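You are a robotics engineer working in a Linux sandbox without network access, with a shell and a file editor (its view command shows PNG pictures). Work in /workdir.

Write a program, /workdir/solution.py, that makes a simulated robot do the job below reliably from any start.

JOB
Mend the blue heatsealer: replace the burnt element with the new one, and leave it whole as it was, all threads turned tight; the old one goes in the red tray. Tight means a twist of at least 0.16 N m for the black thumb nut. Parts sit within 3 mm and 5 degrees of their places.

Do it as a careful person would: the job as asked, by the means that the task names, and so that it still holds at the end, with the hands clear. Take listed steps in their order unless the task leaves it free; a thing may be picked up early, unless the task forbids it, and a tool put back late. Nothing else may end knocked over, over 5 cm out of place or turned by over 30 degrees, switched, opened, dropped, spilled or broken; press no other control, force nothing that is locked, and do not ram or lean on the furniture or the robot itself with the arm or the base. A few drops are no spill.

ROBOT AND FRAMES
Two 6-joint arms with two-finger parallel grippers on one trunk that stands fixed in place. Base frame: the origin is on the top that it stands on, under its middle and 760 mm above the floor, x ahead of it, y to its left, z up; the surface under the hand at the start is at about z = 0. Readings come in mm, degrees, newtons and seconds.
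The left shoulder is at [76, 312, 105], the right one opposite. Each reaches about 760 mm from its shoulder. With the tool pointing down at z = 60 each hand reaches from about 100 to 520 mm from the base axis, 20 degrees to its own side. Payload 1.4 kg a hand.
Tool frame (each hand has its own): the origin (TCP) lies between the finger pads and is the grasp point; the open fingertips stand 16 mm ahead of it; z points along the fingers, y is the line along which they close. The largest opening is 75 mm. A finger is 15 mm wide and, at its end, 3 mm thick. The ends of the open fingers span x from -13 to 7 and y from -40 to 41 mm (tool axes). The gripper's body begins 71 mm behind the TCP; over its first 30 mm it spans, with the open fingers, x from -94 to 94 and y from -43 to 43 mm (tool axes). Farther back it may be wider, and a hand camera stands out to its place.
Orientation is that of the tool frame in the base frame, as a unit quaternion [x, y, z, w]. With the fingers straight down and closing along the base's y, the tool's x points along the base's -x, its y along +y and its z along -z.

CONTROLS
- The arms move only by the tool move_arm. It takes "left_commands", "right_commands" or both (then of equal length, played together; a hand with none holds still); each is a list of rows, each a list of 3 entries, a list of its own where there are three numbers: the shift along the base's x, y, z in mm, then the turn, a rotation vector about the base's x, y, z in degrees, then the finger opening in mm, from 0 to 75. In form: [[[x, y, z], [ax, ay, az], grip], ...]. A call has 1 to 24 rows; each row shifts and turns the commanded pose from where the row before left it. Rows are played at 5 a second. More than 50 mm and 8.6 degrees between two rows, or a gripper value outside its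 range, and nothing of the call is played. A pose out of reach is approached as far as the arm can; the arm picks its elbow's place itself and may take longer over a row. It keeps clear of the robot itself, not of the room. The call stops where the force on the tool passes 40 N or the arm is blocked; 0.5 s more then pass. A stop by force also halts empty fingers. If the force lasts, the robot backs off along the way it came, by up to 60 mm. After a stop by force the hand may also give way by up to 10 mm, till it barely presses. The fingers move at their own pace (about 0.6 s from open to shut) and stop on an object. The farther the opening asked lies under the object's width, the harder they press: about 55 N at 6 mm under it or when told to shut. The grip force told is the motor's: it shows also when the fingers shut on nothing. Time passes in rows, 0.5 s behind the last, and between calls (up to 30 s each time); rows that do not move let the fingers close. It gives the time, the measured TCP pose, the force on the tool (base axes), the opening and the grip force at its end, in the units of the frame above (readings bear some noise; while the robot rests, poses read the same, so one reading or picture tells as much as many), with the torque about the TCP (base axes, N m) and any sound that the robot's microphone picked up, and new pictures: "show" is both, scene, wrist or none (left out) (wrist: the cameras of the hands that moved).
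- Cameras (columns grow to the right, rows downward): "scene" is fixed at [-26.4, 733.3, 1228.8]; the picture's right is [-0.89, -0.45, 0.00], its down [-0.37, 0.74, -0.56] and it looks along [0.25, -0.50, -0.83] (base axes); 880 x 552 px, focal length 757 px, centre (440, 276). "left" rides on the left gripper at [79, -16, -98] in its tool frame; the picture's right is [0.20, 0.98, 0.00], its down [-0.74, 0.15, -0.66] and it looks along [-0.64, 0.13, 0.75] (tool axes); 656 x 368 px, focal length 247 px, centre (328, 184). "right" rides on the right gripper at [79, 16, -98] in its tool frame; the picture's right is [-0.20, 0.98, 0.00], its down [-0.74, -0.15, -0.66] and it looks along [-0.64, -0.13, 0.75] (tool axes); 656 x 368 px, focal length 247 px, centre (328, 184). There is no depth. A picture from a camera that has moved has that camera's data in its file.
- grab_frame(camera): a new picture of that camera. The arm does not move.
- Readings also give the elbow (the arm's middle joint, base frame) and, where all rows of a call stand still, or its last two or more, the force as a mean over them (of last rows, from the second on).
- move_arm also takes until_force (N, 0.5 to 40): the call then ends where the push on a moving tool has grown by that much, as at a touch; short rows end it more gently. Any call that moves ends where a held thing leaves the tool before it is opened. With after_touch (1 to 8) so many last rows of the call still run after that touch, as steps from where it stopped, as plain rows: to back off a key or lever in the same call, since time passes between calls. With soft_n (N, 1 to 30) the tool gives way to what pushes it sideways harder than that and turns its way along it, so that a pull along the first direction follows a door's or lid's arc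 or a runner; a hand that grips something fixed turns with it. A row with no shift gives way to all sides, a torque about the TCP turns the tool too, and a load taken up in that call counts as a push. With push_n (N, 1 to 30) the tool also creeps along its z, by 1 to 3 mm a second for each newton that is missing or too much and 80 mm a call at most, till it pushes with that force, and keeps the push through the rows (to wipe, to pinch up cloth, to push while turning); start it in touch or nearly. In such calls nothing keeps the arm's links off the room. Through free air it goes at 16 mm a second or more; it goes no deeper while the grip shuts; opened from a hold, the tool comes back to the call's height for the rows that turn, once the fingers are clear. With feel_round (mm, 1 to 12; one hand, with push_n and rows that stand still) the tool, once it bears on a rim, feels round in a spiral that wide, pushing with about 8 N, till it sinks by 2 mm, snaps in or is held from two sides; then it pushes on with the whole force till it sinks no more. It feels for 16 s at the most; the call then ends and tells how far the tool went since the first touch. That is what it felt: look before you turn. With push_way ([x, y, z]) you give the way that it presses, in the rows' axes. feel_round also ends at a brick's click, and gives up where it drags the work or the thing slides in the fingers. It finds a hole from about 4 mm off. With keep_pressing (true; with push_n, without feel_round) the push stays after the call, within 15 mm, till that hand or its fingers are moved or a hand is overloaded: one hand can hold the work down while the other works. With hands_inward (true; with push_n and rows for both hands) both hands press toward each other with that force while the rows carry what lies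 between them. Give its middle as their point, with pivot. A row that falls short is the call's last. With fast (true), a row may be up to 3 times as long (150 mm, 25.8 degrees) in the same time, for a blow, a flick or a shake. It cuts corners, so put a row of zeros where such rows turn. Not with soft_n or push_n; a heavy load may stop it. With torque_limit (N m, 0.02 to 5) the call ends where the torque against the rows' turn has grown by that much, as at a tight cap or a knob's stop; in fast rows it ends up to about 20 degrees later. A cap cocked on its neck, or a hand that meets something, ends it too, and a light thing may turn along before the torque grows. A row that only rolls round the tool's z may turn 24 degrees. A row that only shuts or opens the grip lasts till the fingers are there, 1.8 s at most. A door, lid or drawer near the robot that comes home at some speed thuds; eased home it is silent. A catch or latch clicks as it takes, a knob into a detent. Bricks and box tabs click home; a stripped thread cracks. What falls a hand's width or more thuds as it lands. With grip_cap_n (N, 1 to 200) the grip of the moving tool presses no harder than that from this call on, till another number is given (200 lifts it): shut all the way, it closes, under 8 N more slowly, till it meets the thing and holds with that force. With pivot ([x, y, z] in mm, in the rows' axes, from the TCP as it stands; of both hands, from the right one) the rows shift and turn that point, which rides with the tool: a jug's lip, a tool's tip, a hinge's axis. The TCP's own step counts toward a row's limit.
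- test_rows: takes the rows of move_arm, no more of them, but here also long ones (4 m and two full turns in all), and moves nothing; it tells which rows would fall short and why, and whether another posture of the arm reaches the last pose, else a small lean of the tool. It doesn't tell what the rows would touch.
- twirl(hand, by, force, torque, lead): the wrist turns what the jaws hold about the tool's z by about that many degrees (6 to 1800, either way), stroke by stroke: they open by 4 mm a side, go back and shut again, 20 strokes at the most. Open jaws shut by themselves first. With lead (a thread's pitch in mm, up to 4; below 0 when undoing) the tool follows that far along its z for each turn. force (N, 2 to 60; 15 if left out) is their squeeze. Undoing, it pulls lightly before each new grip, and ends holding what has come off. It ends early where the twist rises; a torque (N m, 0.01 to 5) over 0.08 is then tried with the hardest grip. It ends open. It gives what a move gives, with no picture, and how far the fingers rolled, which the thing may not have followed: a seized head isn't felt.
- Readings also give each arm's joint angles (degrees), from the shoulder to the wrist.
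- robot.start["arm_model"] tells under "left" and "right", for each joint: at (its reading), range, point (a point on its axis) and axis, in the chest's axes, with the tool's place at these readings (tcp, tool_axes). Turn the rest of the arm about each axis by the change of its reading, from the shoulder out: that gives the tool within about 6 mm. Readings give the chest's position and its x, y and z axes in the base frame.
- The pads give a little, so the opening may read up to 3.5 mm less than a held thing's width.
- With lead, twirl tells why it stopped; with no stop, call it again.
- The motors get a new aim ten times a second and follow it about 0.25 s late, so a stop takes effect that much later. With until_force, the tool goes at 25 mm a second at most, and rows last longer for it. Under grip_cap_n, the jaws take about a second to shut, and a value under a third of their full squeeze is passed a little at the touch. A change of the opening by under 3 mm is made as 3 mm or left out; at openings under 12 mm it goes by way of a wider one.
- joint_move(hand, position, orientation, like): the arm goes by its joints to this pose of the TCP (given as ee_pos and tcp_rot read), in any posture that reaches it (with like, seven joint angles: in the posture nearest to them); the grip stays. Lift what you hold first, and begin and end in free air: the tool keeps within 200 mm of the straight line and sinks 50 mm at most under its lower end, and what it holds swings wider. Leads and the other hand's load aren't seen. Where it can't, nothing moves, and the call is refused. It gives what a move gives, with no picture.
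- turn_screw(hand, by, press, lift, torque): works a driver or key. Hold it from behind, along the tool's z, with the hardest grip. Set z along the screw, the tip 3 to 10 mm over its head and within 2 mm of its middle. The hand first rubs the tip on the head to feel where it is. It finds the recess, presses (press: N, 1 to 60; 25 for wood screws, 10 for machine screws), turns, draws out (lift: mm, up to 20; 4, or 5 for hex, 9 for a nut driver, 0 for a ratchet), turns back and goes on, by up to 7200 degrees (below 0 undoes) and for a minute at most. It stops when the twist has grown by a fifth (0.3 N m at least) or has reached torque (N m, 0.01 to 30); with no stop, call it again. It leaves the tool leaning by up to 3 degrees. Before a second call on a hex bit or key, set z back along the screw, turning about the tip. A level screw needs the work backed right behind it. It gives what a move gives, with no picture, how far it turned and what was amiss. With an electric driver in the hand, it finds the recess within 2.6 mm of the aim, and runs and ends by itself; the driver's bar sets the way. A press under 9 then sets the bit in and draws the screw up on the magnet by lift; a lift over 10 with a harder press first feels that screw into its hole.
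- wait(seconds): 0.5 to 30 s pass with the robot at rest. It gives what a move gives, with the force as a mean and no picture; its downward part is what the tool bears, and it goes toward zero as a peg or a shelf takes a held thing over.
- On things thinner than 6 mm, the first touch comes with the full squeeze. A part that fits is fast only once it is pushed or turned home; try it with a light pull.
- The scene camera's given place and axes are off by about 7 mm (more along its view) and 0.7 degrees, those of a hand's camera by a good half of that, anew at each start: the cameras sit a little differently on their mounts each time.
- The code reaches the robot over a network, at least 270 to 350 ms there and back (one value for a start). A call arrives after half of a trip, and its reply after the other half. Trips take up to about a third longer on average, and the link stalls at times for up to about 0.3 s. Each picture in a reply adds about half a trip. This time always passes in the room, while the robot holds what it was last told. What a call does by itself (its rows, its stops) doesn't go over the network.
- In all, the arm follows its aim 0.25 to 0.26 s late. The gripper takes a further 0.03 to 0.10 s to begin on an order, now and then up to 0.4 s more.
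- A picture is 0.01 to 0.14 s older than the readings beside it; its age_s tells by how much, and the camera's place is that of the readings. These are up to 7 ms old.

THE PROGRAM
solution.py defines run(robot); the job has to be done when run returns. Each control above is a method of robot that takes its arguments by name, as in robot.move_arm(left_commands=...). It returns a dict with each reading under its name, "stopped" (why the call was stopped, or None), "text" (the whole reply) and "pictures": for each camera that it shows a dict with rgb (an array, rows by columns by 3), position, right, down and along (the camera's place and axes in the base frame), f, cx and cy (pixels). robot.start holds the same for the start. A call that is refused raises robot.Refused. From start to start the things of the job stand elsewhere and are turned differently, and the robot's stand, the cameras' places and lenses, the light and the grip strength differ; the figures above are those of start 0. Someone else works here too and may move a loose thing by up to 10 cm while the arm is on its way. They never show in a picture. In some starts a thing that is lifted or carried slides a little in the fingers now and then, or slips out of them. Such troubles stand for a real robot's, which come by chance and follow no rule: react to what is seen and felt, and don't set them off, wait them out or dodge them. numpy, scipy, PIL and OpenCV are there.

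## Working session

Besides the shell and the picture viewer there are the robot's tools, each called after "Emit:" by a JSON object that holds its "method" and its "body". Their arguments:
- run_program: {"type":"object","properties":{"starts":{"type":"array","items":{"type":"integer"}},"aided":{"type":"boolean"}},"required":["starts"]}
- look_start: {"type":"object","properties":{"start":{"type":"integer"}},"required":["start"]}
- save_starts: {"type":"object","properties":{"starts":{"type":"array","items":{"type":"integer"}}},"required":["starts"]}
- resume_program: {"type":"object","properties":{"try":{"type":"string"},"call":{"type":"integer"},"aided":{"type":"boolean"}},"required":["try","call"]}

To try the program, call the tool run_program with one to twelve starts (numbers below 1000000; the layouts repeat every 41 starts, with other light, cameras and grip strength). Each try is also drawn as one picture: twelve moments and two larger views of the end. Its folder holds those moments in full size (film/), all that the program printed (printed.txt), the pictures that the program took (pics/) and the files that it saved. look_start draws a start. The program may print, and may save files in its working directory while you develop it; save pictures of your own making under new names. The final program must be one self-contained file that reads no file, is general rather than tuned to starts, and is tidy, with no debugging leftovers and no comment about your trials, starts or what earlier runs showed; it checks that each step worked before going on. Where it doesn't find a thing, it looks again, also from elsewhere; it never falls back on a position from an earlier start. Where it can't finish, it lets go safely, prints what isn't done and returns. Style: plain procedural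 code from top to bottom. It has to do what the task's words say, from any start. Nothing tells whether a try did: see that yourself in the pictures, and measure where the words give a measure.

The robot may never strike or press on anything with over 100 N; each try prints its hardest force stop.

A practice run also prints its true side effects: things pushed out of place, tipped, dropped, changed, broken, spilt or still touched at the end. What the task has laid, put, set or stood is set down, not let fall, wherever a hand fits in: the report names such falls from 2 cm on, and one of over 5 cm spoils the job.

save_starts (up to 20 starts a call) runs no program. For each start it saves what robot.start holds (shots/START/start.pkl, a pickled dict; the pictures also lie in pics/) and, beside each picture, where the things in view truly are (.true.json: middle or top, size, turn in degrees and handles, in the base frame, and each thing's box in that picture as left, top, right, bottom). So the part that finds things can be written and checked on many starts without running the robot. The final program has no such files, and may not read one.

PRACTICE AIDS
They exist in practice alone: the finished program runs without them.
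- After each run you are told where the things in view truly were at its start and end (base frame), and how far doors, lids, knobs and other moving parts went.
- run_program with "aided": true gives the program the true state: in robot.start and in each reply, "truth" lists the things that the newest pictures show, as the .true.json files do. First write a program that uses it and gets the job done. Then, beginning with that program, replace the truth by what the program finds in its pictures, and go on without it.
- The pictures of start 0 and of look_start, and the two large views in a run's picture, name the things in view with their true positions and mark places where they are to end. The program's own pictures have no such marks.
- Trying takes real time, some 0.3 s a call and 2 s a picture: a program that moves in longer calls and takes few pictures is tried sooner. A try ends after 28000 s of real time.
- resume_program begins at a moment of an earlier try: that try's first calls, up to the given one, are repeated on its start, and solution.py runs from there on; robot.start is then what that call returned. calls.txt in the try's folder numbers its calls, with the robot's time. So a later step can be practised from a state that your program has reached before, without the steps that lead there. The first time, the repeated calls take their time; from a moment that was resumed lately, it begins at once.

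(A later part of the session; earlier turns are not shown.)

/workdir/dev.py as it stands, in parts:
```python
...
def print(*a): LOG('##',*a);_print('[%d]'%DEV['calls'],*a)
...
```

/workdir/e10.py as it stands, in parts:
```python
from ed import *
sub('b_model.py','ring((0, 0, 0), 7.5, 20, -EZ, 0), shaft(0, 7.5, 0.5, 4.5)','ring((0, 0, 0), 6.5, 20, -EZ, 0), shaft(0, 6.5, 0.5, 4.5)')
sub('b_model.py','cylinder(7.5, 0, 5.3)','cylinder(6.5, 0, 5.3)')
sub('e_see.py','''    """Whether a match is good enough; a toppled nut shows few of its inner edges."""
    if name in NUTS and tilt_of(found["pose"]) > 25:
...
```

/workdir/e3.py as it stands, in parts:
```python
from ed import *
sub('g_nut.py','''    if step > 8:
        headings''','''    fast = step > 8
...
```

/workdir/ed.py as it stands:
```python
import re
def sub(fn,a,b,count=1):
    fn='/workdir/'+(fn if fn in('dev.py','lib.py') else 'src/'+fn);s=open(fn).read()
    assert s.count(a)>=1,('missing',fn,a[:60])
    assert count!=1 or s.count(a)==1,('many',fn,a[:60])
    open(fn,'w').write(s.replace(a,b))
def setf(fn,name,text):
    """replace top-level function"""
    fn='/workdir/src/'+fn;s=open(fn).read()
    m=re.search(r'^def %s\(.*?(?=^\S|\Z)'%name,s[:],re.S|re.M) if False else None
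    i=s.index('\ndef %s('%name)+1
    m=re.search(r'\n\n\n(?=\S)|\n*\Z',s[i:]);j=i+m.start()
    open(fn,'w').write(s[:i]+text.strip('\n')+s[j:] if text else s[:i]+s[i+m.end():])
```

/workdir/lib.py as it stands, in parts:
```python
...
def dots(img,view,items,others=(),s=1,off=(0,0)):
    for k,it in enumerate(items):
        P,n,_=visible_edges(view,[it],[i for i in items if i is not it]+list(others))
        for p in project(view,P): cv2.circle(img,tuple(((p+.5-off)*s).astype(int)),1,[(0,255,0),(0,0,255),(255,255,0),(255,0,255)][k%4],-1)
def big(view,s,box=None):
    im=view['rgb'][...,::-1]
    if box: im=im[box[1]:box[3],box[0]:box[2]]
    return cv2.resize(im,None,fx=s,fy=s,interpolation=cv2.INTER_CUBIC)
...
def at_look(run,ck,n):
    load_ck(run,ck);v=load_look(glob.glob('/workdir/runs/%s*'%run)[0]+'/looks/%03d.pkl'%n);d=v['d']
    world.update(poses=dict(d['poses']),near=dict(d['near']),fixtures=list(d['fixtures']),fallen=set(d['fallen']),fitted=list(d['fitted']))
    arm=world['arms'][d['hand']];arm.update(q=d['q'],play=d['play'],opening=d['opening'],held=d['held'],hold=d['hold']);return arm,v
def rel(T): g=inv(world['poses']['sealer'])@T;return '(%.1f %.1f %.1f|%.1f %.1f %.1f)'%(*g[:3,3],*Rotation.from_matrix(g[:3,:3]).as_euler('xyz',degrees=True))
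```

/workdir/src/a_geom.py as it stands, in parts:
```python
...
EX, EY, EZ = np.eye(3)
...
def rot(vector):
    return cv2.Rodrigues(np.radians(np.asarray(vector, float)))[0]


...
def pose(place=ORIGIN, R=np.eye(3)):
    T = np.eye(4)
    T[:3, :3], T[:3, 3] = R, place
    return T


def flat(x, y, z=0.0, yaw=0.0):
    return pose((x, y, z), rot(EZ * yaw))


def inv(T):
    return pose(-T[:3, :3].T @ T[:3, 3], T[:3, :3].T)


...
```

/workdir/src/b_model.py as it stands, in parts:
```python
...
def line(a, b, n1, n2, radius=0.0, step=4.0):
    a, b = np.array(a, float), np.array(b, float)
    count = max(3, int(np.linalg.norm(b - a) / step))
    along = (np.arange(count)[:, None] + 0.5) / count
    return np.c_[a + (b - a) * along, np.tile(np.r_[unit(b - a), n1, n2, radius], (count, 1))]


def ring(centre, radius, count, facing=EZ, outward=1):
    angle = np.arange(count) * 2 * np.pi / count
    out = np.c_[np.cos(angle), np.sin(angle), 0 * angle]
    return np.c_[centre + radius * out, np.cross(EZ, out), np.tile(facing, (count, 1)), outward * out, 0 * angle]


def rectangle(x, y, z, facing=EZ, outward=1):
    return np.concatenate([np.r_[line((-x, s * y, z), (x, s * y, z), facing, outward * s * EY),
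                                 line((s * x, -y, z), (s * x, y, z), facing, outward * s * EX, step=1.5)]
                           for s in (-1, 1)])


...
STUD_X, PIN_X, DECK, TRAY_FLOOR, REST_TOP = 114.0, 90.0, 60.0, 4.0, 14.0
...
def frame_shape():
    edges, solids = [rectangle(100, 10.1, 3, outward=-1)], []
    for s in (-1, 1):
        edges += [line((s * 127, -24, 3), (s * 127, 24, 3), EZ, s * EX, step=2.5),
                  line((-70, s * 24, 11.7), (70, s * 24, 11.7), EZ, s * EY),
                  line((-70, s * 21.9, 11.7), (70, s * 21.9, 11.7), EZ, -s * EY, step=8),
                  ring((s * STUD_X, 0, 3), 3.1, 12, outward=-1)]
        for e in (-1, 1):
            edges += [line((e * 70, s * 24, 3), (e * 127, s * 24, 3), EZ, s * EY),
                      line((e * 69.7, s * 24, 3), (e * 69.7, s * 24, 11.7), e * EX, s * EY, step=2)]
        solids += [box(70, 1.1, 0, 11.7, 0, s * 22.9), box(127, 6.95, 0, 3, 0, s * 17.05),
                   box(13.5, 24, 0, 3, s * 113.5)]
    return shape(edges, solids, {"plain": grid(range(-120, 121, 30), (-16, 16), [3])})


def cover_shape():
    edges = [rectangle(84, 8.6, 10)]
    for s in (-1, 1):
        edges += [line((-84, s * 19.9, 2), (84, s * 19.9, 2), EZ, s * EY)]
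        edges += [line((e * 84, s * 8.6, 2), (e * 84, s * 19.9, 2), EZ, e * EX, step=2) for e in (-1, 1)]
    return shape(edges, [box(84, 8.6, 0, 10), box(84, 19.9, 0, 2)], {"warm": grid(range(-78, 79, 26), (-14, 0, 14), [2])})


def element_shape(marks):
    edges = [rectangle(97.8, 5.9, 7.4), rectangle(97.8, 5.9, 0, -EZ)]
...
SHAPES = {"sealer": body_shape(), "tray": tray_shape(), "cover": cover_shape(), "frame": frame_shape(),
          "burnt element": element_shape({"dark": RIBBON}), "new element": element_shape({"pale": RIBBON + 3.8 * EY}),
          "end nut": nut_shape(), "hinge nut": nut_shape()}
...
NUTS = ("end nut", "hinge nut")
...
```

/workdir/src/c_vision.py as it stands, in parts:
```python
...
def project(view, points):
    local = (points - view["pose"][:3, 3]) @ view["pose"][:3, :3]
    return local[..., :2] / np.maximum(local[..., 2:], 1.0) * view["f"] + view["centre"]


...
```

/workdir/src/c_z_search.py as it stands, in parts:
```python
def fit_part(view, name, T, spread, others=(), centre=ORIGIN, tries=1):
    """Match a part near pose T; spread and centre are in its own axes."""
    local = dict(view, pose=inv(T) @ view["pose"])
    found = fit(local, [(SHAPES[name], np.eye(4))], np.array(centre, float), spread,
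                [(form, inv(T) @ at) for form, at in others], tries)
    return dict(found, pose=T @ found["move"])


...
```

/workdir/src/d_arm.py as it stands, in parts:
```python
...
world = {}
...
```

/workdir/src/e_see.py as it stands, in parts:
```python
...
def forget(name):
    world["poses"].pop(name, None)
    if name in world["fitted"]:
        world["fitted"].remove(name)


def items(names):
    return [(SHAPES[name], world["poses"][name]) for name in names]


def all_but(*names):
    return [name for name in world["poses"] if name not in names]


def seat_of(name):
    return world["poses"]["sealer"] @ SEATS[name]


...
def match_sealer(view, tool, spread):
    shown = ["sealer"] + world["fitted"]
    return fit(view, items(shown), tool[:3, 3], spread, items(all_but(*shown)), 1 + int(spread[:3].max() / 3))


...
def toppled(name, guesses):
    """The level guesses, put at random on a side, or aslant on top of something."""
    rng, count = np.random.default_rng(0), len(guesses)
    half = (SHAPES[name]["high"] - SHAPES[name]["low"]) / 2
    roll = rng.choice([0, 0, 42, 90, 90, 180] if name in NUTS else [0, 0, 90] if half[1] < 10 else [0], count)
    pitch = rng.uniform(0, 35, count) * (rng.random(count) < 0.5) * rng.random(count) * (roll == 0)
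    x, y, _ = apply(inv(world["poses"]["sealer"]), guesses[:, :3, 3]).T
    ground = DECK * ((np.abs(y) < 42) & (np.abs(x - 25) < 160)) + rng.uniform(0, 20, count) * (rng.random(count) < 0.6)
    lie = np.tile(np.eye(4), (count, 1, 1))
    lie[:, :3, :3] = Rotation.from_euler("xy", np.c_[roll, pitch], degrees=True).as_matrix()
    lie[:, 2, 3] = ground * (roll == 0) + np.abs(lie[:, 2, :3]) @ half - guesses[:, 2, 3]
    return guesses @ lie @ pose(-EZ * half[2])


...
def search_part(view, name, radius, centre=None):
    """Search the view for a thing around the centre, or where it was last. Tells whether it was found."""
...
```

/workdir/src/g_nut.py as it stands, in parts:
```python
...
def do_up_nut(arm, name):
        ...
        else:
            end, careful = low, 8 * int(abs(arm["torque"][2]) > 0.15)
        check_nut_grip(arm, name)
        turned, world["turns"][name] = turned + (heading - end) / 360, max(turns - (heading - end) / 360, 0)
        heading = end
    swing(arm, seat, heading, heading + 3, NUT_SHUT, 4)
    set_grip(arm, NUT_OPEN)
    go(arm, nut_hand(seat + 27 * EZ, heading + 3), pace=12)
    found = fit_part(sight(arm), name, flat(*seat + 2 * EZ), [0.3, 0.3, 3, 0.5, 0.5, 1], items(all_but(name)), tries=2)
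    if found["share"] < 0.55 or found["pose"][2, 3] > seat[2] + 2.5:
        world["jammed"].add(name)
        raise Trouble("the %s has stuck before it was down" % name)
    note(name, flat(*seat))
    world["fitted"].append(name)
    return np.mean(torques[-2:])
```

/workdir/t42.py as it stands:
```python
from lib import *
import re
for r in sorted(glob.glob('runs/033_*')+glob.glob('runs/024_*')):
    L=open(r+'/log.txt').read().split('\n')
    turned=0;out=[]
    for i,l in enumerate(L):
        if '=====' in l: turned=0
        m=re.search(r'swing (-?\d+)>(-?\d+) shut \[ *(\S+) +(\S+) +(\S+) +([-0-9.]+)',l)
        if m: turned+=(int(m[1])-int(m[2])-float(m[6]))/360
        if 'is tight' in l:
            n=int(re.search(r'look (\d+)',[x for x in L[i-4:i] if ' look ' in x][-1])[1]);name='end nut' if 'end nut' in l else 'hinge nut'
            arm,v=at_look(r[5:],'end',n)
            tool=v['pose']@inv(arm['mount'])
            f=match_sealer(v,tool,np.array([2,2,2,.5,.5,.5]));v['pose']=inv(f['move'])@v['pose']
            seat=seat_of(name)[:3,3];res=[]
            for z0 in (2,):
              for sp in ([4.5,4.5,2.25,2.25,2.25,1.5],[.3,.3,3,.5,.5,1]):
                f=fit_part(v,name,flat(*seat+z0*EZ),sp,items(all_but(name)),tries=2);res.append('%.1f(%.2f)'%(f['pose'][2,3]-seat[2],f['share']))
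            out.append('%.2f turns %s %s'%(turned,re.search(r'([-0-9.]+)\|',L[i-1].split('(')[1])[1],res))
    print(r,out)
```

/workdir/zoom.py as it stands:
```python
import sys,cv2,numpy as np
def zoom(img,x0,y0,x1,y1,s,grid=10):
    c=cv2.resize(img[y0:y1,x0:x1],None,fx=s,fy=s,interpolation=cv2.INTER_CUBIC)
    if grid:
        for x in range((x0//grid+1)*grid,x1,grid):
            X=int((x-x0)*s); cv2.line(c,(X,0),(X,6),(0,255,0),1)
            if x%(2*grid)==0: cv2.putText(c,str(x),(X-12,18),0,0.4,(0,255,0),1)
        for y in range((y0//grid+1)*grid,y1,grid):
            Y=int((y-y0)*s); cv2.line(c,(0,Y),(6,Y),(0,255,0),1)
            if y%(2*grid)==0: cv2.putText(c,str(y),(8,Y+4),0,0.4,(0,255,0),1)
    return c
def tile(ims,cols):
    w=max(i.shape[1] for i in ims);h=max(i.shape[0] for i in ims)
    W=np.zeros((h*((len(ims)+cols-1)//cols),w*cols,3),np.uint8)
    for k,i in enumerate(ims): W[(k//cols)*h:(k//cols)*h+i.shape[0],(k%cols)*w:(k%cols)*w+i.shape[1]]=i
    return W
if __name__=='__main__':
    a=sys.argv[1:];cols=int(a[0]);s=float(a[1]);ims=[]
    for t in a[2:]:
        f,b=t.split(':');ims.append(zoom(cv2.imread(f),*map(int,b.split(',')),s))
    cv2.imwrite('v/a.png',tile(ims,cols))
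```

View /workdir/v/a.png

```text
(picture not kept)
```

```bash
cd /workdir; cp -r src src_old3; cat > t43.py <<'E'
from lib import *
arm,v=at_look('037_start26','end',95);name='hinge nut'
tool=v['pose']@inv(arm['mount'])
f=match_sealer(v,tool,np.array([2,2,2,.5,.5,.5]));print(f['twist'],f['share']);v['pose']=inv(f['move'])@v['pose']
seat=seat_of(name)[:3,3];ims=[]
for z0,sp in ((2,[.3,.3,3,.5,.5,1]),(0,[.3,.3,3,.5,.5,1]),(2,[.6,.6,3,.5,.5,1]),(2,[4.5,4.5,2.25,2.25,2.25,1.5])):
    f=fit_part(v,name,flat(*seat+z0*EZ),sp,items(all_but(name)),tries=2);print(rel(f['pose']),f['share'],f['count'])
    u=project(v,seat+8*EZ).astype(int);b=(u[0]-60,u[1]-50,u[0]+60,u[1]+50);im=big(v,4,b);dots(im,v,[(SHAPES[name],f['pose'])],items(all_but(name)),4,b[:2]);ims.append(im)
cv2.imwrite('v/a.png',np.hstack(ims));print(arm['range'])
E
python t43.py
```

```text
[ 0.22 -0.73  0.14  0.08  0.33 -0.02] 0.7348068913290422
(114.1 0.1 64.9|-0.0 -0.0 -86.5) 0.48010610079575616 33
(114.1 0.0 64.7|-0.0 -0.0 -86.5) 0.4801061007957562 33
(114.7 0.5 64.8|-0.1 -0.1 -86.5) 0.884381338742394 53
(114.3 2.2 66.6|-0.4 0.5 -86.5) 0.940438871473354 61
[[-148.  173.]
 [ -88.  118.]
 [   2.  175.]
 [ -88.   88.]
 [   2.  178.]
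 [-118.  118.]]
```

View /workdir/v/a.png

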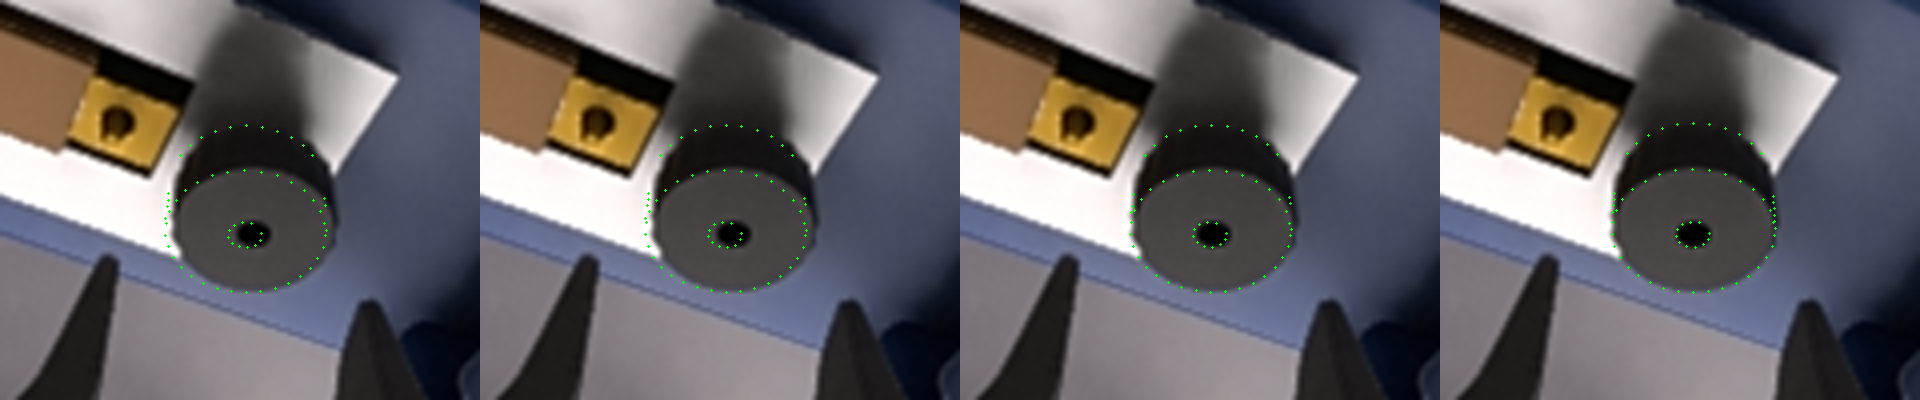

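```bash
cd /workdir; sed -i 's/\[.3,.3,3,.5,.5,1\]/[.6,.6,3,.5,.5,1]/; s/in (\[4.5,4.5,2.25,2.25,2.25,1.5\],\(.*\)):/in (\1,):/; s/runs\/024_\*/runs\/037_*/' t42.py; python t42.py | cut -c1-140
python - <<'E'
from ed import *
sub('g_nut.py','[0.3, 0.3, 3, 0.5, 0.5, 1]','[0.6, 0.6, 3, 0.5, 0.5, 1]')
sub('b_model.py','''    edges, solids = [rectangle(100, 10.1, 3, outward=-1)], []
''','''    edges, solids = [rectangle(100, 10.1, 3, outward=-1), rectangle(100, 10.1, 0, -EZ, 0), rectangle(127, 24, 0, -EZ, 0)], []
''')
sub('b_model.py','''                  ring((s * STUD_X, 0, 3), 3.1, 12, outward=-1)]''','''                  ring((s * STUD_X, 0, 3), 3.1, 12, outward=-1), ring((s * STUD_X, 0, 0), 3.1, 12, -EZ, 0)]''')
sub('b_model.py','''        edges += [line((-84, s * 19.9, 2), (84, s * 19.9, 2), EZ, s * EY)]
        edges += [line((e * 84, s * 8.6, 2), (e * 84, s * 19.9, 2), EZ, e * EX, step=2) for e in (-1, 1)]
''','''        edges += [line((-84, s * 19.9, 2), (84, s * 19.9, 2), EZ, s * EY)]
        edges += [line((-84, s * y, 0), (84, s * y, 0), -EZ, -EZ, step=6) for y in (6.6, 19.9)]
        for e in (-1, 1):
            edges += [line((e * 84, s * 8.6, 2), (e * 84, s * 19.9, 2), EZ, e * EX, step=2),
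                      line((e * 84, s * 6.6, 0), (e * 84, s * 19.9, 0), -EZ, -EZ, step=2)]
''')
sub('e_see.py','''    roll = rng.choice([0, 0, 42, 90, 90, 180] if name in NUTS else [0, 0, 90] if half[1] < 10 else [0], count)''',
'''    roll = rng.choice([0, 0, 180] + [42, 90, 90] * (name in NUTS) + [90] * ("element" in name), count)''')
sub('e_see.py','''"""The level guesses, put at random on a side, or aslant on top of something."""''','''"""The level guesses, put at random on a side, upside down, or aslant on top of something."""''')
E
cat > t44.py <<'E'
from lib import *
import time
ims=[]
for n in range(35,57):
    arm,v=at_look('037_start134','4',n);name='cover';world['fallen'].add(name);forget(name)
    tool=v['pose']@inv(arm['mount'])
    f=match_sealer(v,tool,np.array([2,2,2,.5,.5,.5]));v['pose']=inv(f['move'])@v['pose']
    T=world['poses']['sealer']@pose((27,92,10),rot(-2*EZ)@rot(180*EX))
    f=fit_part(v,name,T,[3,3,2,2,1,2],items(all_but(name)),tries=2)
    t=time.time();r=search_part(v,name,200,T[:3,3]+(30,40,0))
    print(n,rel(f['pose']),'%.2f'%f['share'],f['count'],'|',r and rel(world['poses'][name]),'%.1fs'%(time.time()-t))
    if n in(35,37,49,50):
        u=project(v,T[:3,3]).astype(int);x,y=np.clip(u[0]-130,0,396),np.clip(u[1]-75,0,218);b=(x,y,x+260,y+150);im=big(v,3.5,b);dots(im,v,[(SHAPES[name],f['pose'])],items(all_but(name)),3.5,b[:2]);ims.append(im)
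cv2.imwrite('v/a.png',np.vstack([np.hstack(ims[:2]),np.hstack(ims[2:])]))
E
python t44.py
```

```text
runs/033_start12 ["6.05 turns 66.7 ['0.5(0.91)']", "6.05 turns 66.8 ['0.1(0.86)']"]
runs/033_start13 ["6.05 turns 66.5 ['-0.1(0.87)']", "6.04 turns 66.4 ['-0.0(0.89)']"]
runs/033_start15 ["6.08 turns 65.9 ['0.5(0.93)']", "6.05 turns 66.8 ['0.7(0.90)']"]
runs/033_start17 ["6.06 turns 66.4 ['0.8(0.94)']", "6.09 turns 66.7 ['0.3(0.93)']"]
runs/033_start19 ["6.03 turns 66.0 ['0.3(0.88)']", "6.05 turns 66.7 ['0.9(0.95)']"]
runs/033_start20 ["6.09 turns 66.0 ['0.8(0.96)']", "6.02 turns 66.8 ['0.1(0.91)']"]
runs/033_start21 ["6.06 turns 66.7 ['0.9(0.90)']", "6.03 turns 66.8 ['0.4(0.94)']"]
runs/033_start23 ["6.12 turns 66.6 ['0.3(0.84)']", "6.06 turns 66.4 ['0.2(0.94)']"]
runs/033_start24 ["6.05 turns 66.4 ['0.2(0.91)']", "5.99 turns 66.9 ['0.6(0.90)']"]
runs/033_start25 []
runs/033_start26 []
runs/033_start28 ["6.09 turns 66.0 ['0.6(0.92)']", "6.04 turns 66.5 ['0.3(0.91)']"]
35 (27.2 91.4 9.3|-178.5 -0.2 -2.2) 0.97 178 | (26.8 91.8 10.3|-177.5 0.3 -2.5) 3.6s
36 (26.9 92.0 9.6|179.7 0.3 -2.4) 0.82 130 | (27.4 91.9 9.8|179.3 0.7 -2.3) 3.5s
37 (27.1 92.6 10.3|179.9 -0.1 -2.1) 0.82 129 | (26.9 92.7 10.4|-179.9 0.3 178.0) 3.4s
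38 (27.2 91.2 9.2|-178.4 -0.2 -2.2) 0.99 181 | (26.9 91.5 9.9|-177.8 0.0 -2.3) 3.6s
39 (26.8 92.0 9.9|179.9 -0.0 -2.5) 0.99 80 | False 3.0s
40 (26.9 91.8 9.6|179.9 0.1 -2.4) 1.00 40 | False 2.6s
41 (27.0 91.9 10.1|179.7 0.0 -2.5) 0.81 146 | False 3.2s
42 (27.1 91.8 9.8|179.9 0.1 -2.5) 0.88 168 | (25.0 93.1 11.8|-179.5 0.6 -2.8) 3.3s
43 (27.0 92.0 10.0|180.0 0.0 -2.0) 0.00 0 | False 2.3s
44 (27.0 92.3 10.0|179.7 -0.1 -2.3) 0.81 109 | False 3.3s
45 (26.9 91.9 9.7|-179.9 0.0 -2.3) 1.00 71 | False 2.7s
46 (27.2 91.7 10.0|179.9 0.1 -2.5) 0.87 147 | False 3.1s
47 (27.0 91.9 9.9|-179.8 -0.0 -2.2) 1.00 13 | False 3.2s
48 (27.0 92.0 10.0|180.0 0.0 -2.0) 0.00 0 | False 2.4s
49 (27.2 91.9 10.0|-180.0 0.1 -2.4) 0.84 158 | False 3.2s
50 (27.1 92.1 10.0|180.0 -0.1 -2.2) 0.84 127 | (27.4 93.2 11.3|179.6 -0.8 177.1) 3.4s
51 (27.0 91.8 9.6|179.9 0.2 -2.4) 0.92 132 | (27.3 91.8 9.1|179.7 0.1 -2.4) 3.7s
52 (27.0 92.0 10.0|180.0 0.0 -2.0) 0.00 0 | False 2.5s
53 (27.0 92.0 10.0|180.0 0.0 -2.0) 0.00 0 | False 2.5s
54 (27.1 91.9 10.2|-180.0 -0.0 -2.3) 0.71 129 | (24.8 82.3 1.1|0.9 -0.2 -2.3) 3.4s
55 (27.3 91.8 10.1|-180.0 0.0 -2.5) 0.85 104 | False 2.8s
56 (26.6 91.9 10.0|179.8 0.1 -2.4) 0.83 114 | (38.7 90.3 4.2|176.0 -0.9 -2.2) 3.1sTraceback (most recent call last):
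  File "/workdir/t42.py", line 19, in <module>
    out.append('%.2f turns %s %s'%(turned,re.search(r'([-0-9.]+)\|',L[i-1].split('(')[1])[1],res))
                                                                    ~~~~~~~~~~~~~~~~~^^^
IndexError: list index out of range
```

View /workdir/v/a.png

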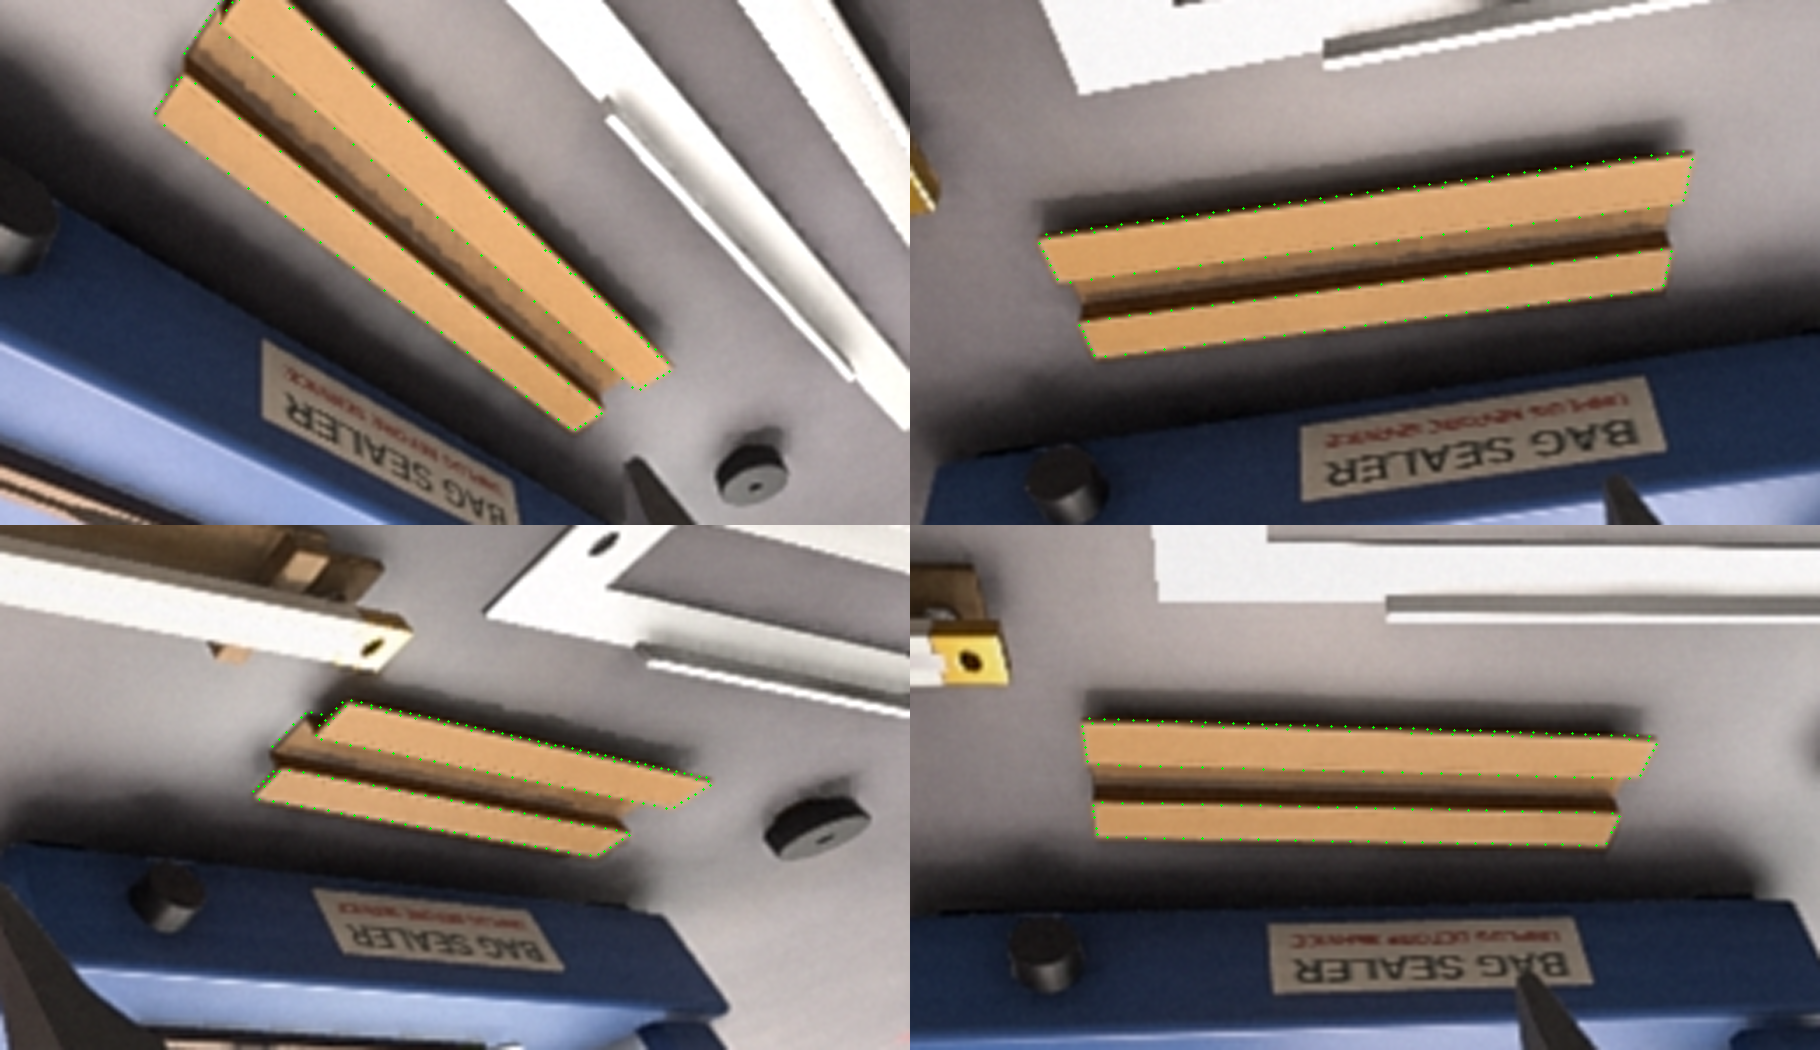

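```bash
cd /workdir && wc -l src/*.py && cat src/a_geom.py src/b_model.py
```

```text
   83 src/a_geom.py
  149 src/b_model.py
  232 src/c_vision.py
  103 src/c_z_search.py
  239 src/d_arm.py
  173 src/e_plan.py
  224 src/e_see.py
  312 src/f_handle.py
  128 src/g_nut.py
  199 src/h_job.py
 1842 total
"""Mend the blue heatsealer: swap its burnt element for the new one.

The hand cameras are matched against edge models of the sealer and its parts. That gives the
parts' poses and, from the sealer, the gap between each arm's readings and its true pose.
Lengths are in mm and angles in degrees. A pose is a 4 x 4 matrix in the base frame. A twist is
a shift and a rotation vector about a given point.
"""
from itertools import product

import cv2
import numpy as np
from scipy.spatial.distance import cdist
from scipy.spatial.transform import Rotation

EX, EY, EZ = np.eye(3)
ORIGIN = np.zeros(3)


class Trouble(Exception):
    """A step did not work."""


# ---------------------------------------------------------------- geometry

def rot(vector):
    return cv2.Rodrigues(np.radians(np.asarray(vector, float)))[0]


def rotvec(R):
    return Rotation.from_matrix(R).as_rotvec(degrees=True)


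def pose(place=ORIGIN, R=np.eye(3)):
    T = np.eye(4)
    T[:3, :3], T[:3, 3] = R, place
    return T


def flat(x, y, z=0.0, yaw=0.0):
    return pose((x, y, z), rot(EZ * yaw))


def inv(T):
    return pose(-T[:3, :3].T @ T[:3, 3], T[:3, :3].T)


def apply(T, points):
    return np.asarray(points) @ T[:3, :3].T + T[:3, 3]


def unit(v):
    return v / np.maximum(np.linalg.norm(v, axis=-1, keepdims=True), 1e-9)


def twist(x, centre):
    R = rot(x[3:])
    return pose(centre + x[:3] - R @ centre, R)


def gap(A, B):
    """The twist about B's origin that takes pose B to pose A."""
    return np.r_[A[:3, 3] - B[:3, 3], rotvec(A[:3, :3] @ B[:3, :3].T)]


def raised(T, height):
    return pose(EZ * height) @ T


def level(T):
    return flat(*T[:3, 3], yaw_of(T))


def yaw_of(T):
    return np.degrees(np.arctan2(T[1, 0], T[0, 0]))


def tilt_of(T):
    return np.degrees(np.arccos(np.clip(T[2, 2], -1, 1)))


def wrap(angle, period=360.0):
    return (angle + period / 2) % period - period / 2

# ---------------------------------------------------------------- shapes
# An edge sample is a row: point, tangent, the normals of its two faces, radius of its rounding.
# A solid hides edges: a box or an upright cylinder, given by its lowest and highest corner.
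# Marks are points of a known tint. A part's origin is in the middle of its underside.

def line(a, b, n1, n2, radius=0.0, step=4.0):
    a, b = np.array(a, float), np.array(b, float)
    count = max(3, int(np.linalg.norm(b - a) / step))
    along = (np.arange(count)[:, None] + 0.5) / count
    return np.c_[a + (b - a) * along, np.tile(np.r_[unit(b - a), n1, n2, radius], (count, 1))]


def ring(centre, radius, count, facing=EZ, outward=1):
    angle = np.arange(count) * 2 * np.pi / count
    out = np.c_[np.cos(angle), np.sin(angle), 0 * angle]
    return np.c_[centre + radius * out, np.cross(EZ, out), np.tile(facing, (count, 1)), outward * out, 0 * angle]


def rectangle(x, y, z, facing=EZ, outward=1):
    return np.concatenate([np.r_[line((-x, s * y, z), (x, s * y, z), facing, outward * s * EY),
                                 line((s * x, -y, z), (s * x, y, z), facing, outward * s * EX, step=1.5)]
                           for s in (-1, 1)])


def shaft(x, radius, low, high):
    return np.concatenate([line((x, 0, low), (x, 0, high), a * EX, b * EY, radius, 1.5)
                           for a in (-1, 1) for b in (-1, 1)])


def grid(xs, ys, zs):
    return np.stack(np.meshgrid(xs, ys, zs), -1).reshape(-1, 3).astype(float)


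def box(x, y, low, high, x0=0.0, y0=0.0):
    return "box", np.array([x0 - x, y0 - y, low]), np.array([x0 + x, y0 + y, high])


def cylinder(radius, low, high, x0=0.0):
    return ("cylinder",) + box(radius, radius, low, high, x0)[1:]


def shape(edges, solids, marks):
    low, high = np.min([s[1] for s in solids], 0), np.max([s[2] for s in solids], 0)
    return {"edges": np.concatenate(edges), "solids": solids, "marks": marks, "low": low, "high": high,
            "skin": grid(*[np.linspace(a, b, 2 + int((b - a) / 14)) for a, b in zip(low, high)])}


STUD_X, PIN_X, DECK, TRAY_FLOOR, REST_TOP = 114.0, 90.0, 60.0, 4.0, 14.0
DIAL = np.array([-78, 46, 30.8])


def body_shape():
    """x runs toward the hinge and y toward the label; the origin is on the table under the element."""
    r = 5.6
    x0, x1, y, low, high = -132.9 + r, 195.5 - r, 40.1 - r, 4.4 + r, DECK - r
    edges = [line((x0, -y, high), (x0, y, high), EZ, -EX, r, 3), line((x0, -y, low), (x0, y, low), -EZ, -EX, r),
             line((x1, -y, low), (x1, y, low), -EZ, EX, r)]
    solids = [box(162, 38.3, 6, 58.3, 31), box(158, 34.5, 50, DECK, 31), box(20, 30, DECK, 100, 172)]
    for s in (-1, 1):
        stud, pin = s * STUD_X, s * PIN_X
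        edges += [line((x0, s * y, high), (140, s * y, high), EZ, s * EY, r),
                  line((x0, s * y, low), (x1, s * y, low), -EZ, s * EY, r, 8),
                  line((x0, s * y, low), (x0, s * y, high), -EX, s * EY, r, 3),
                  line((x1, s * y, low), (x1, s * y, high), EX, s * EY, r, 5),
                  ring((stud, 0, 62), 7, 20), shaft(stud, 2.45, 65, 75.5), ring((stud, 0, 77.5), 1.5, 8),
                  shaft(pin, 1.9, 60.5, 69.5)]
        solids.append(cylinder(2.3, DECK, 77.5, stud))
    label, socket = pose((44.1, 40.3, 30.8), rot(-90 * EX)), pose((-133.1, 0, 27.3), rot(-90 * EY))
    dial = pose(DIAL - 6 * EY, rot(-90 * EX))
    for T, rows in ((label, rectangle(47.2, 15.4, 0)), (socket, rectangle(9.9, 13.4, 0)),
                    (dial, np.r_[ring((0, 0, 11.5), 11, 20), shaft(0, 11, 3, 10)])):
        if T is not dial:
            rows[:, 9:12] = EZ
        edges.append(np.c_[apply(T, rows[:, :3]), (rows[:, 3:12].reshape(-1, 3) @ T[:3, :3].T).reshape(-1, 9), rows[:, 12]])
    return shape(edges, solids, {"blue": np.r_[grid(range(-125, 151, 25), (-33, 33), [DECK]), grid([-132], (-28, 28), (15, 45))]})


def frame_shape():
    edges, solids = [rectangle(100, 10.1, 3, outward=-1), rectangle(100, 10.1, 0, -EZ, 0), rectangle(127, 24, 0, -EZ, 0)], []
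    for s in (-1, 1):
        edges += [line((s * 127, -24, 3), (s * 127, 24, 3), EZ, s * EX, step=2.5),
                  line((-70, s * 24, 11.7), (70, s * 24, 11.7), EZ, s * EY),
                  line((-70, s * 21.9, 11.7), (70, s * 21.9, 11.7), EZ, -s * EY, step=8),
                  ring((s * STUD_X, 0, 3), 3.1, 12, outward=-1), ring((s * STUD_X, 0, 0), 3.1, 12, -EZ, 0)]
        for e in (-1, 1):
            edges += [line((e * 70, s * 24, 3), (e * 127, s * 24, 3), EZ, s * EY),
                      line((e * 69.7, s * 24, 3), (e * 69.7, s * 24, 11.7), e * EX, s * EY, step=2)]
        solids += [box(70, 1.1, 0, 11.7, 0, s * 22.9), box(127, 6.95, 0, 3, 0, s * 17.05),
                   box(13.5, 24, 0, 3, s * 113.5)]
    return shape(edges, solids, {"plain": grid(range(-120, 121, 30), (-16, 16), [3])})


def cover_shape():
    edges = [rectangle(84, 8.6, 10)]
    for s in (-1, 1):
        edges += [line((-84, s * 19.9, 2), (84, s * 19.9, 2), EZ, s * EY)]
        edges += [line((-84, s * y, 0), (84, s * y, 0), -EZ, -EZ, step=6) for y in (6.6, 19.9)]
        for e in (-1, 1):
            edges += [line((e * 84, s * 8.6, 2), (e * 84, s * 19.9, 2), EZ, e * EX, step=2),
                      line((e * 84, s * 6.6, 0), (e * 84, s * 19.9, 0), -EZ, -EZ, step=2)]
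    return shape(edges, [box(84, 8.6, 0, 10), box(84, 19.9, 0, 2)], {"warm": grid(range(-78, 79, 26), (-14, 0, 14), [2])})


def element_shape(marks):
    edges = [rectangle(97.8, 5.9, 7.4), rectangle(97.8, 5.9, 0, -EZ)]
    for s in (-1, 1):
        edges += [ring((s * PIN_X, 0, 7.4), 2.75, 12, outward=-1), ring((s * PIN_X, 0, 0), 2.75, 12, -EZ, -1),
                  line((s * 82.3, -5.9, 7.4), (s * 82.3, 5.9, 7.4), EZ, EZ, step=2),
                  line((-80, s * 2, 7.7), (80, s * 2, 7.7), EZ, EZ, step=8)]
        edges += [line((s * 97.8, e * 5.9, 0), (s * 97.8, e * 5.9, 7.4), s * EX, e * EY, step=2) for e in (-1, 1)]
    return shape(edges, [box(97.8, 5.9, 0, 7.4)], dict(marks, warm=grid((-95, -85, 85, 95), (-3, 3), [7.4])))


def nut_shape():
    edges = [ring((0, 0, 16), 12.25, 32), ring((0, 0, 5.3), 12.25, 32, -EZ), shaft(0, 12.4, 6, 15),
             ring((0, 0, 16), 2.55, 12, outward=-1), ring((0, 0, 0), 2.55, 12, -EZ, -1),
             ring((0, 0, 0), 6.5, 20, -EZ, 0), shaft(0, 6.5, 0.5, 4.5)]
    inside = np.concatenate([ring((0, 0, z), radius, 10)[:, :3] for radius, z in ((10.5, 8), (10.5, 13.5), (6, 11))])
    return shape(edges, [cylinder(12.25, 5.3, 16), cylinder(6.5, 0, 5.3)], {"plain": inside, "black": inside})


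def tray_shape():
    solids = [box(123, 40.5, 1, TRAY_FLOOR)]
    for s in (-1, 1):
        solids += [box(124, 1, 3, 21, 0, s * 40.5), box(1, 41.5, 3, 21, s * 123)]
    return shape([rectangle(124, 41.5, 21)], solids, {"red": grid(range(-115, 116, 23), (-34, 34), [20])})


TRAY_HULL = np.r_[grid((-125, 125), (-35, 35), (3, 21)), grid((-118, 118), (-42.5, 42.5), (3, 21))]
RIBBON = grid(range(-70, 71, 20), [0], [7.4])
SHAPES = {"sealer": body_shape(), "tray": tray_shape(), "cover": cover_shape(), "frame": frame_shape(),
          "burnt element": element_shape({"dark": RIBBON}), "new element": element_shape({"pale": RIBBON + 3.8 * EY}),
          "end nut": nut_shape(), "hinge nut": nut_shape()}
SEATS = {"burnt element": flat(0, 0, DECK), "new element": flat(0, 0, DECK), "cover": flat(0, 0, DECK),
         "frame": flat(0, 0, DECK + 2), "end nut": flat(-STUD_X, 0, DECK + 5), "hinge nut": flat(STUD_X, 0, DECK + 5)}
NUTS = ("end nut", "hinge nut")
# Where a part is gripped: its width there, and the grasp point's height and place along it.
GRIPS = {"frame": (48, 18.5, -50), "cover": (17, 20, -45), "burnt element": (12, 18.3, -45),
         "new element": (12, 18.3, -45), "end nut": (24.5, 23.5, 0), "hinge nut": (24.5, 23.5, 0)}

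# The outlines of the right hand's shut fingers as its camera sees them, and that camera's mount,
# in the tool frame. The left hand is the mirror image.
FINGERS = (np.array([[4.71, -25.37, -64.17], [6.81, -23.08, -49.73], [6.56, -7.8, -12.49], [6.37, -3.14, 14.93],
                     [5.56, -0.56, 14.81], [-6.05, -0.04, 13.17], [-48.35, -2.47, -34.11]]),
           np.array([[-57.63, 2.34, -45.32], [-9.05, -0.79, 9.75], [4.55, -0.19, 16.2], [6.26, 2.29, 15.25],
                     [6.35, 7.22, -12.55], [6.31, 24.94, -54.71], [6.17, 24.97, -62.33], [-41.98, 24.05, -63.06]]))
MOUNT = pose((78.62, 16.3, -98.21), rot((-29.499, -36.235, 96.816)))
```

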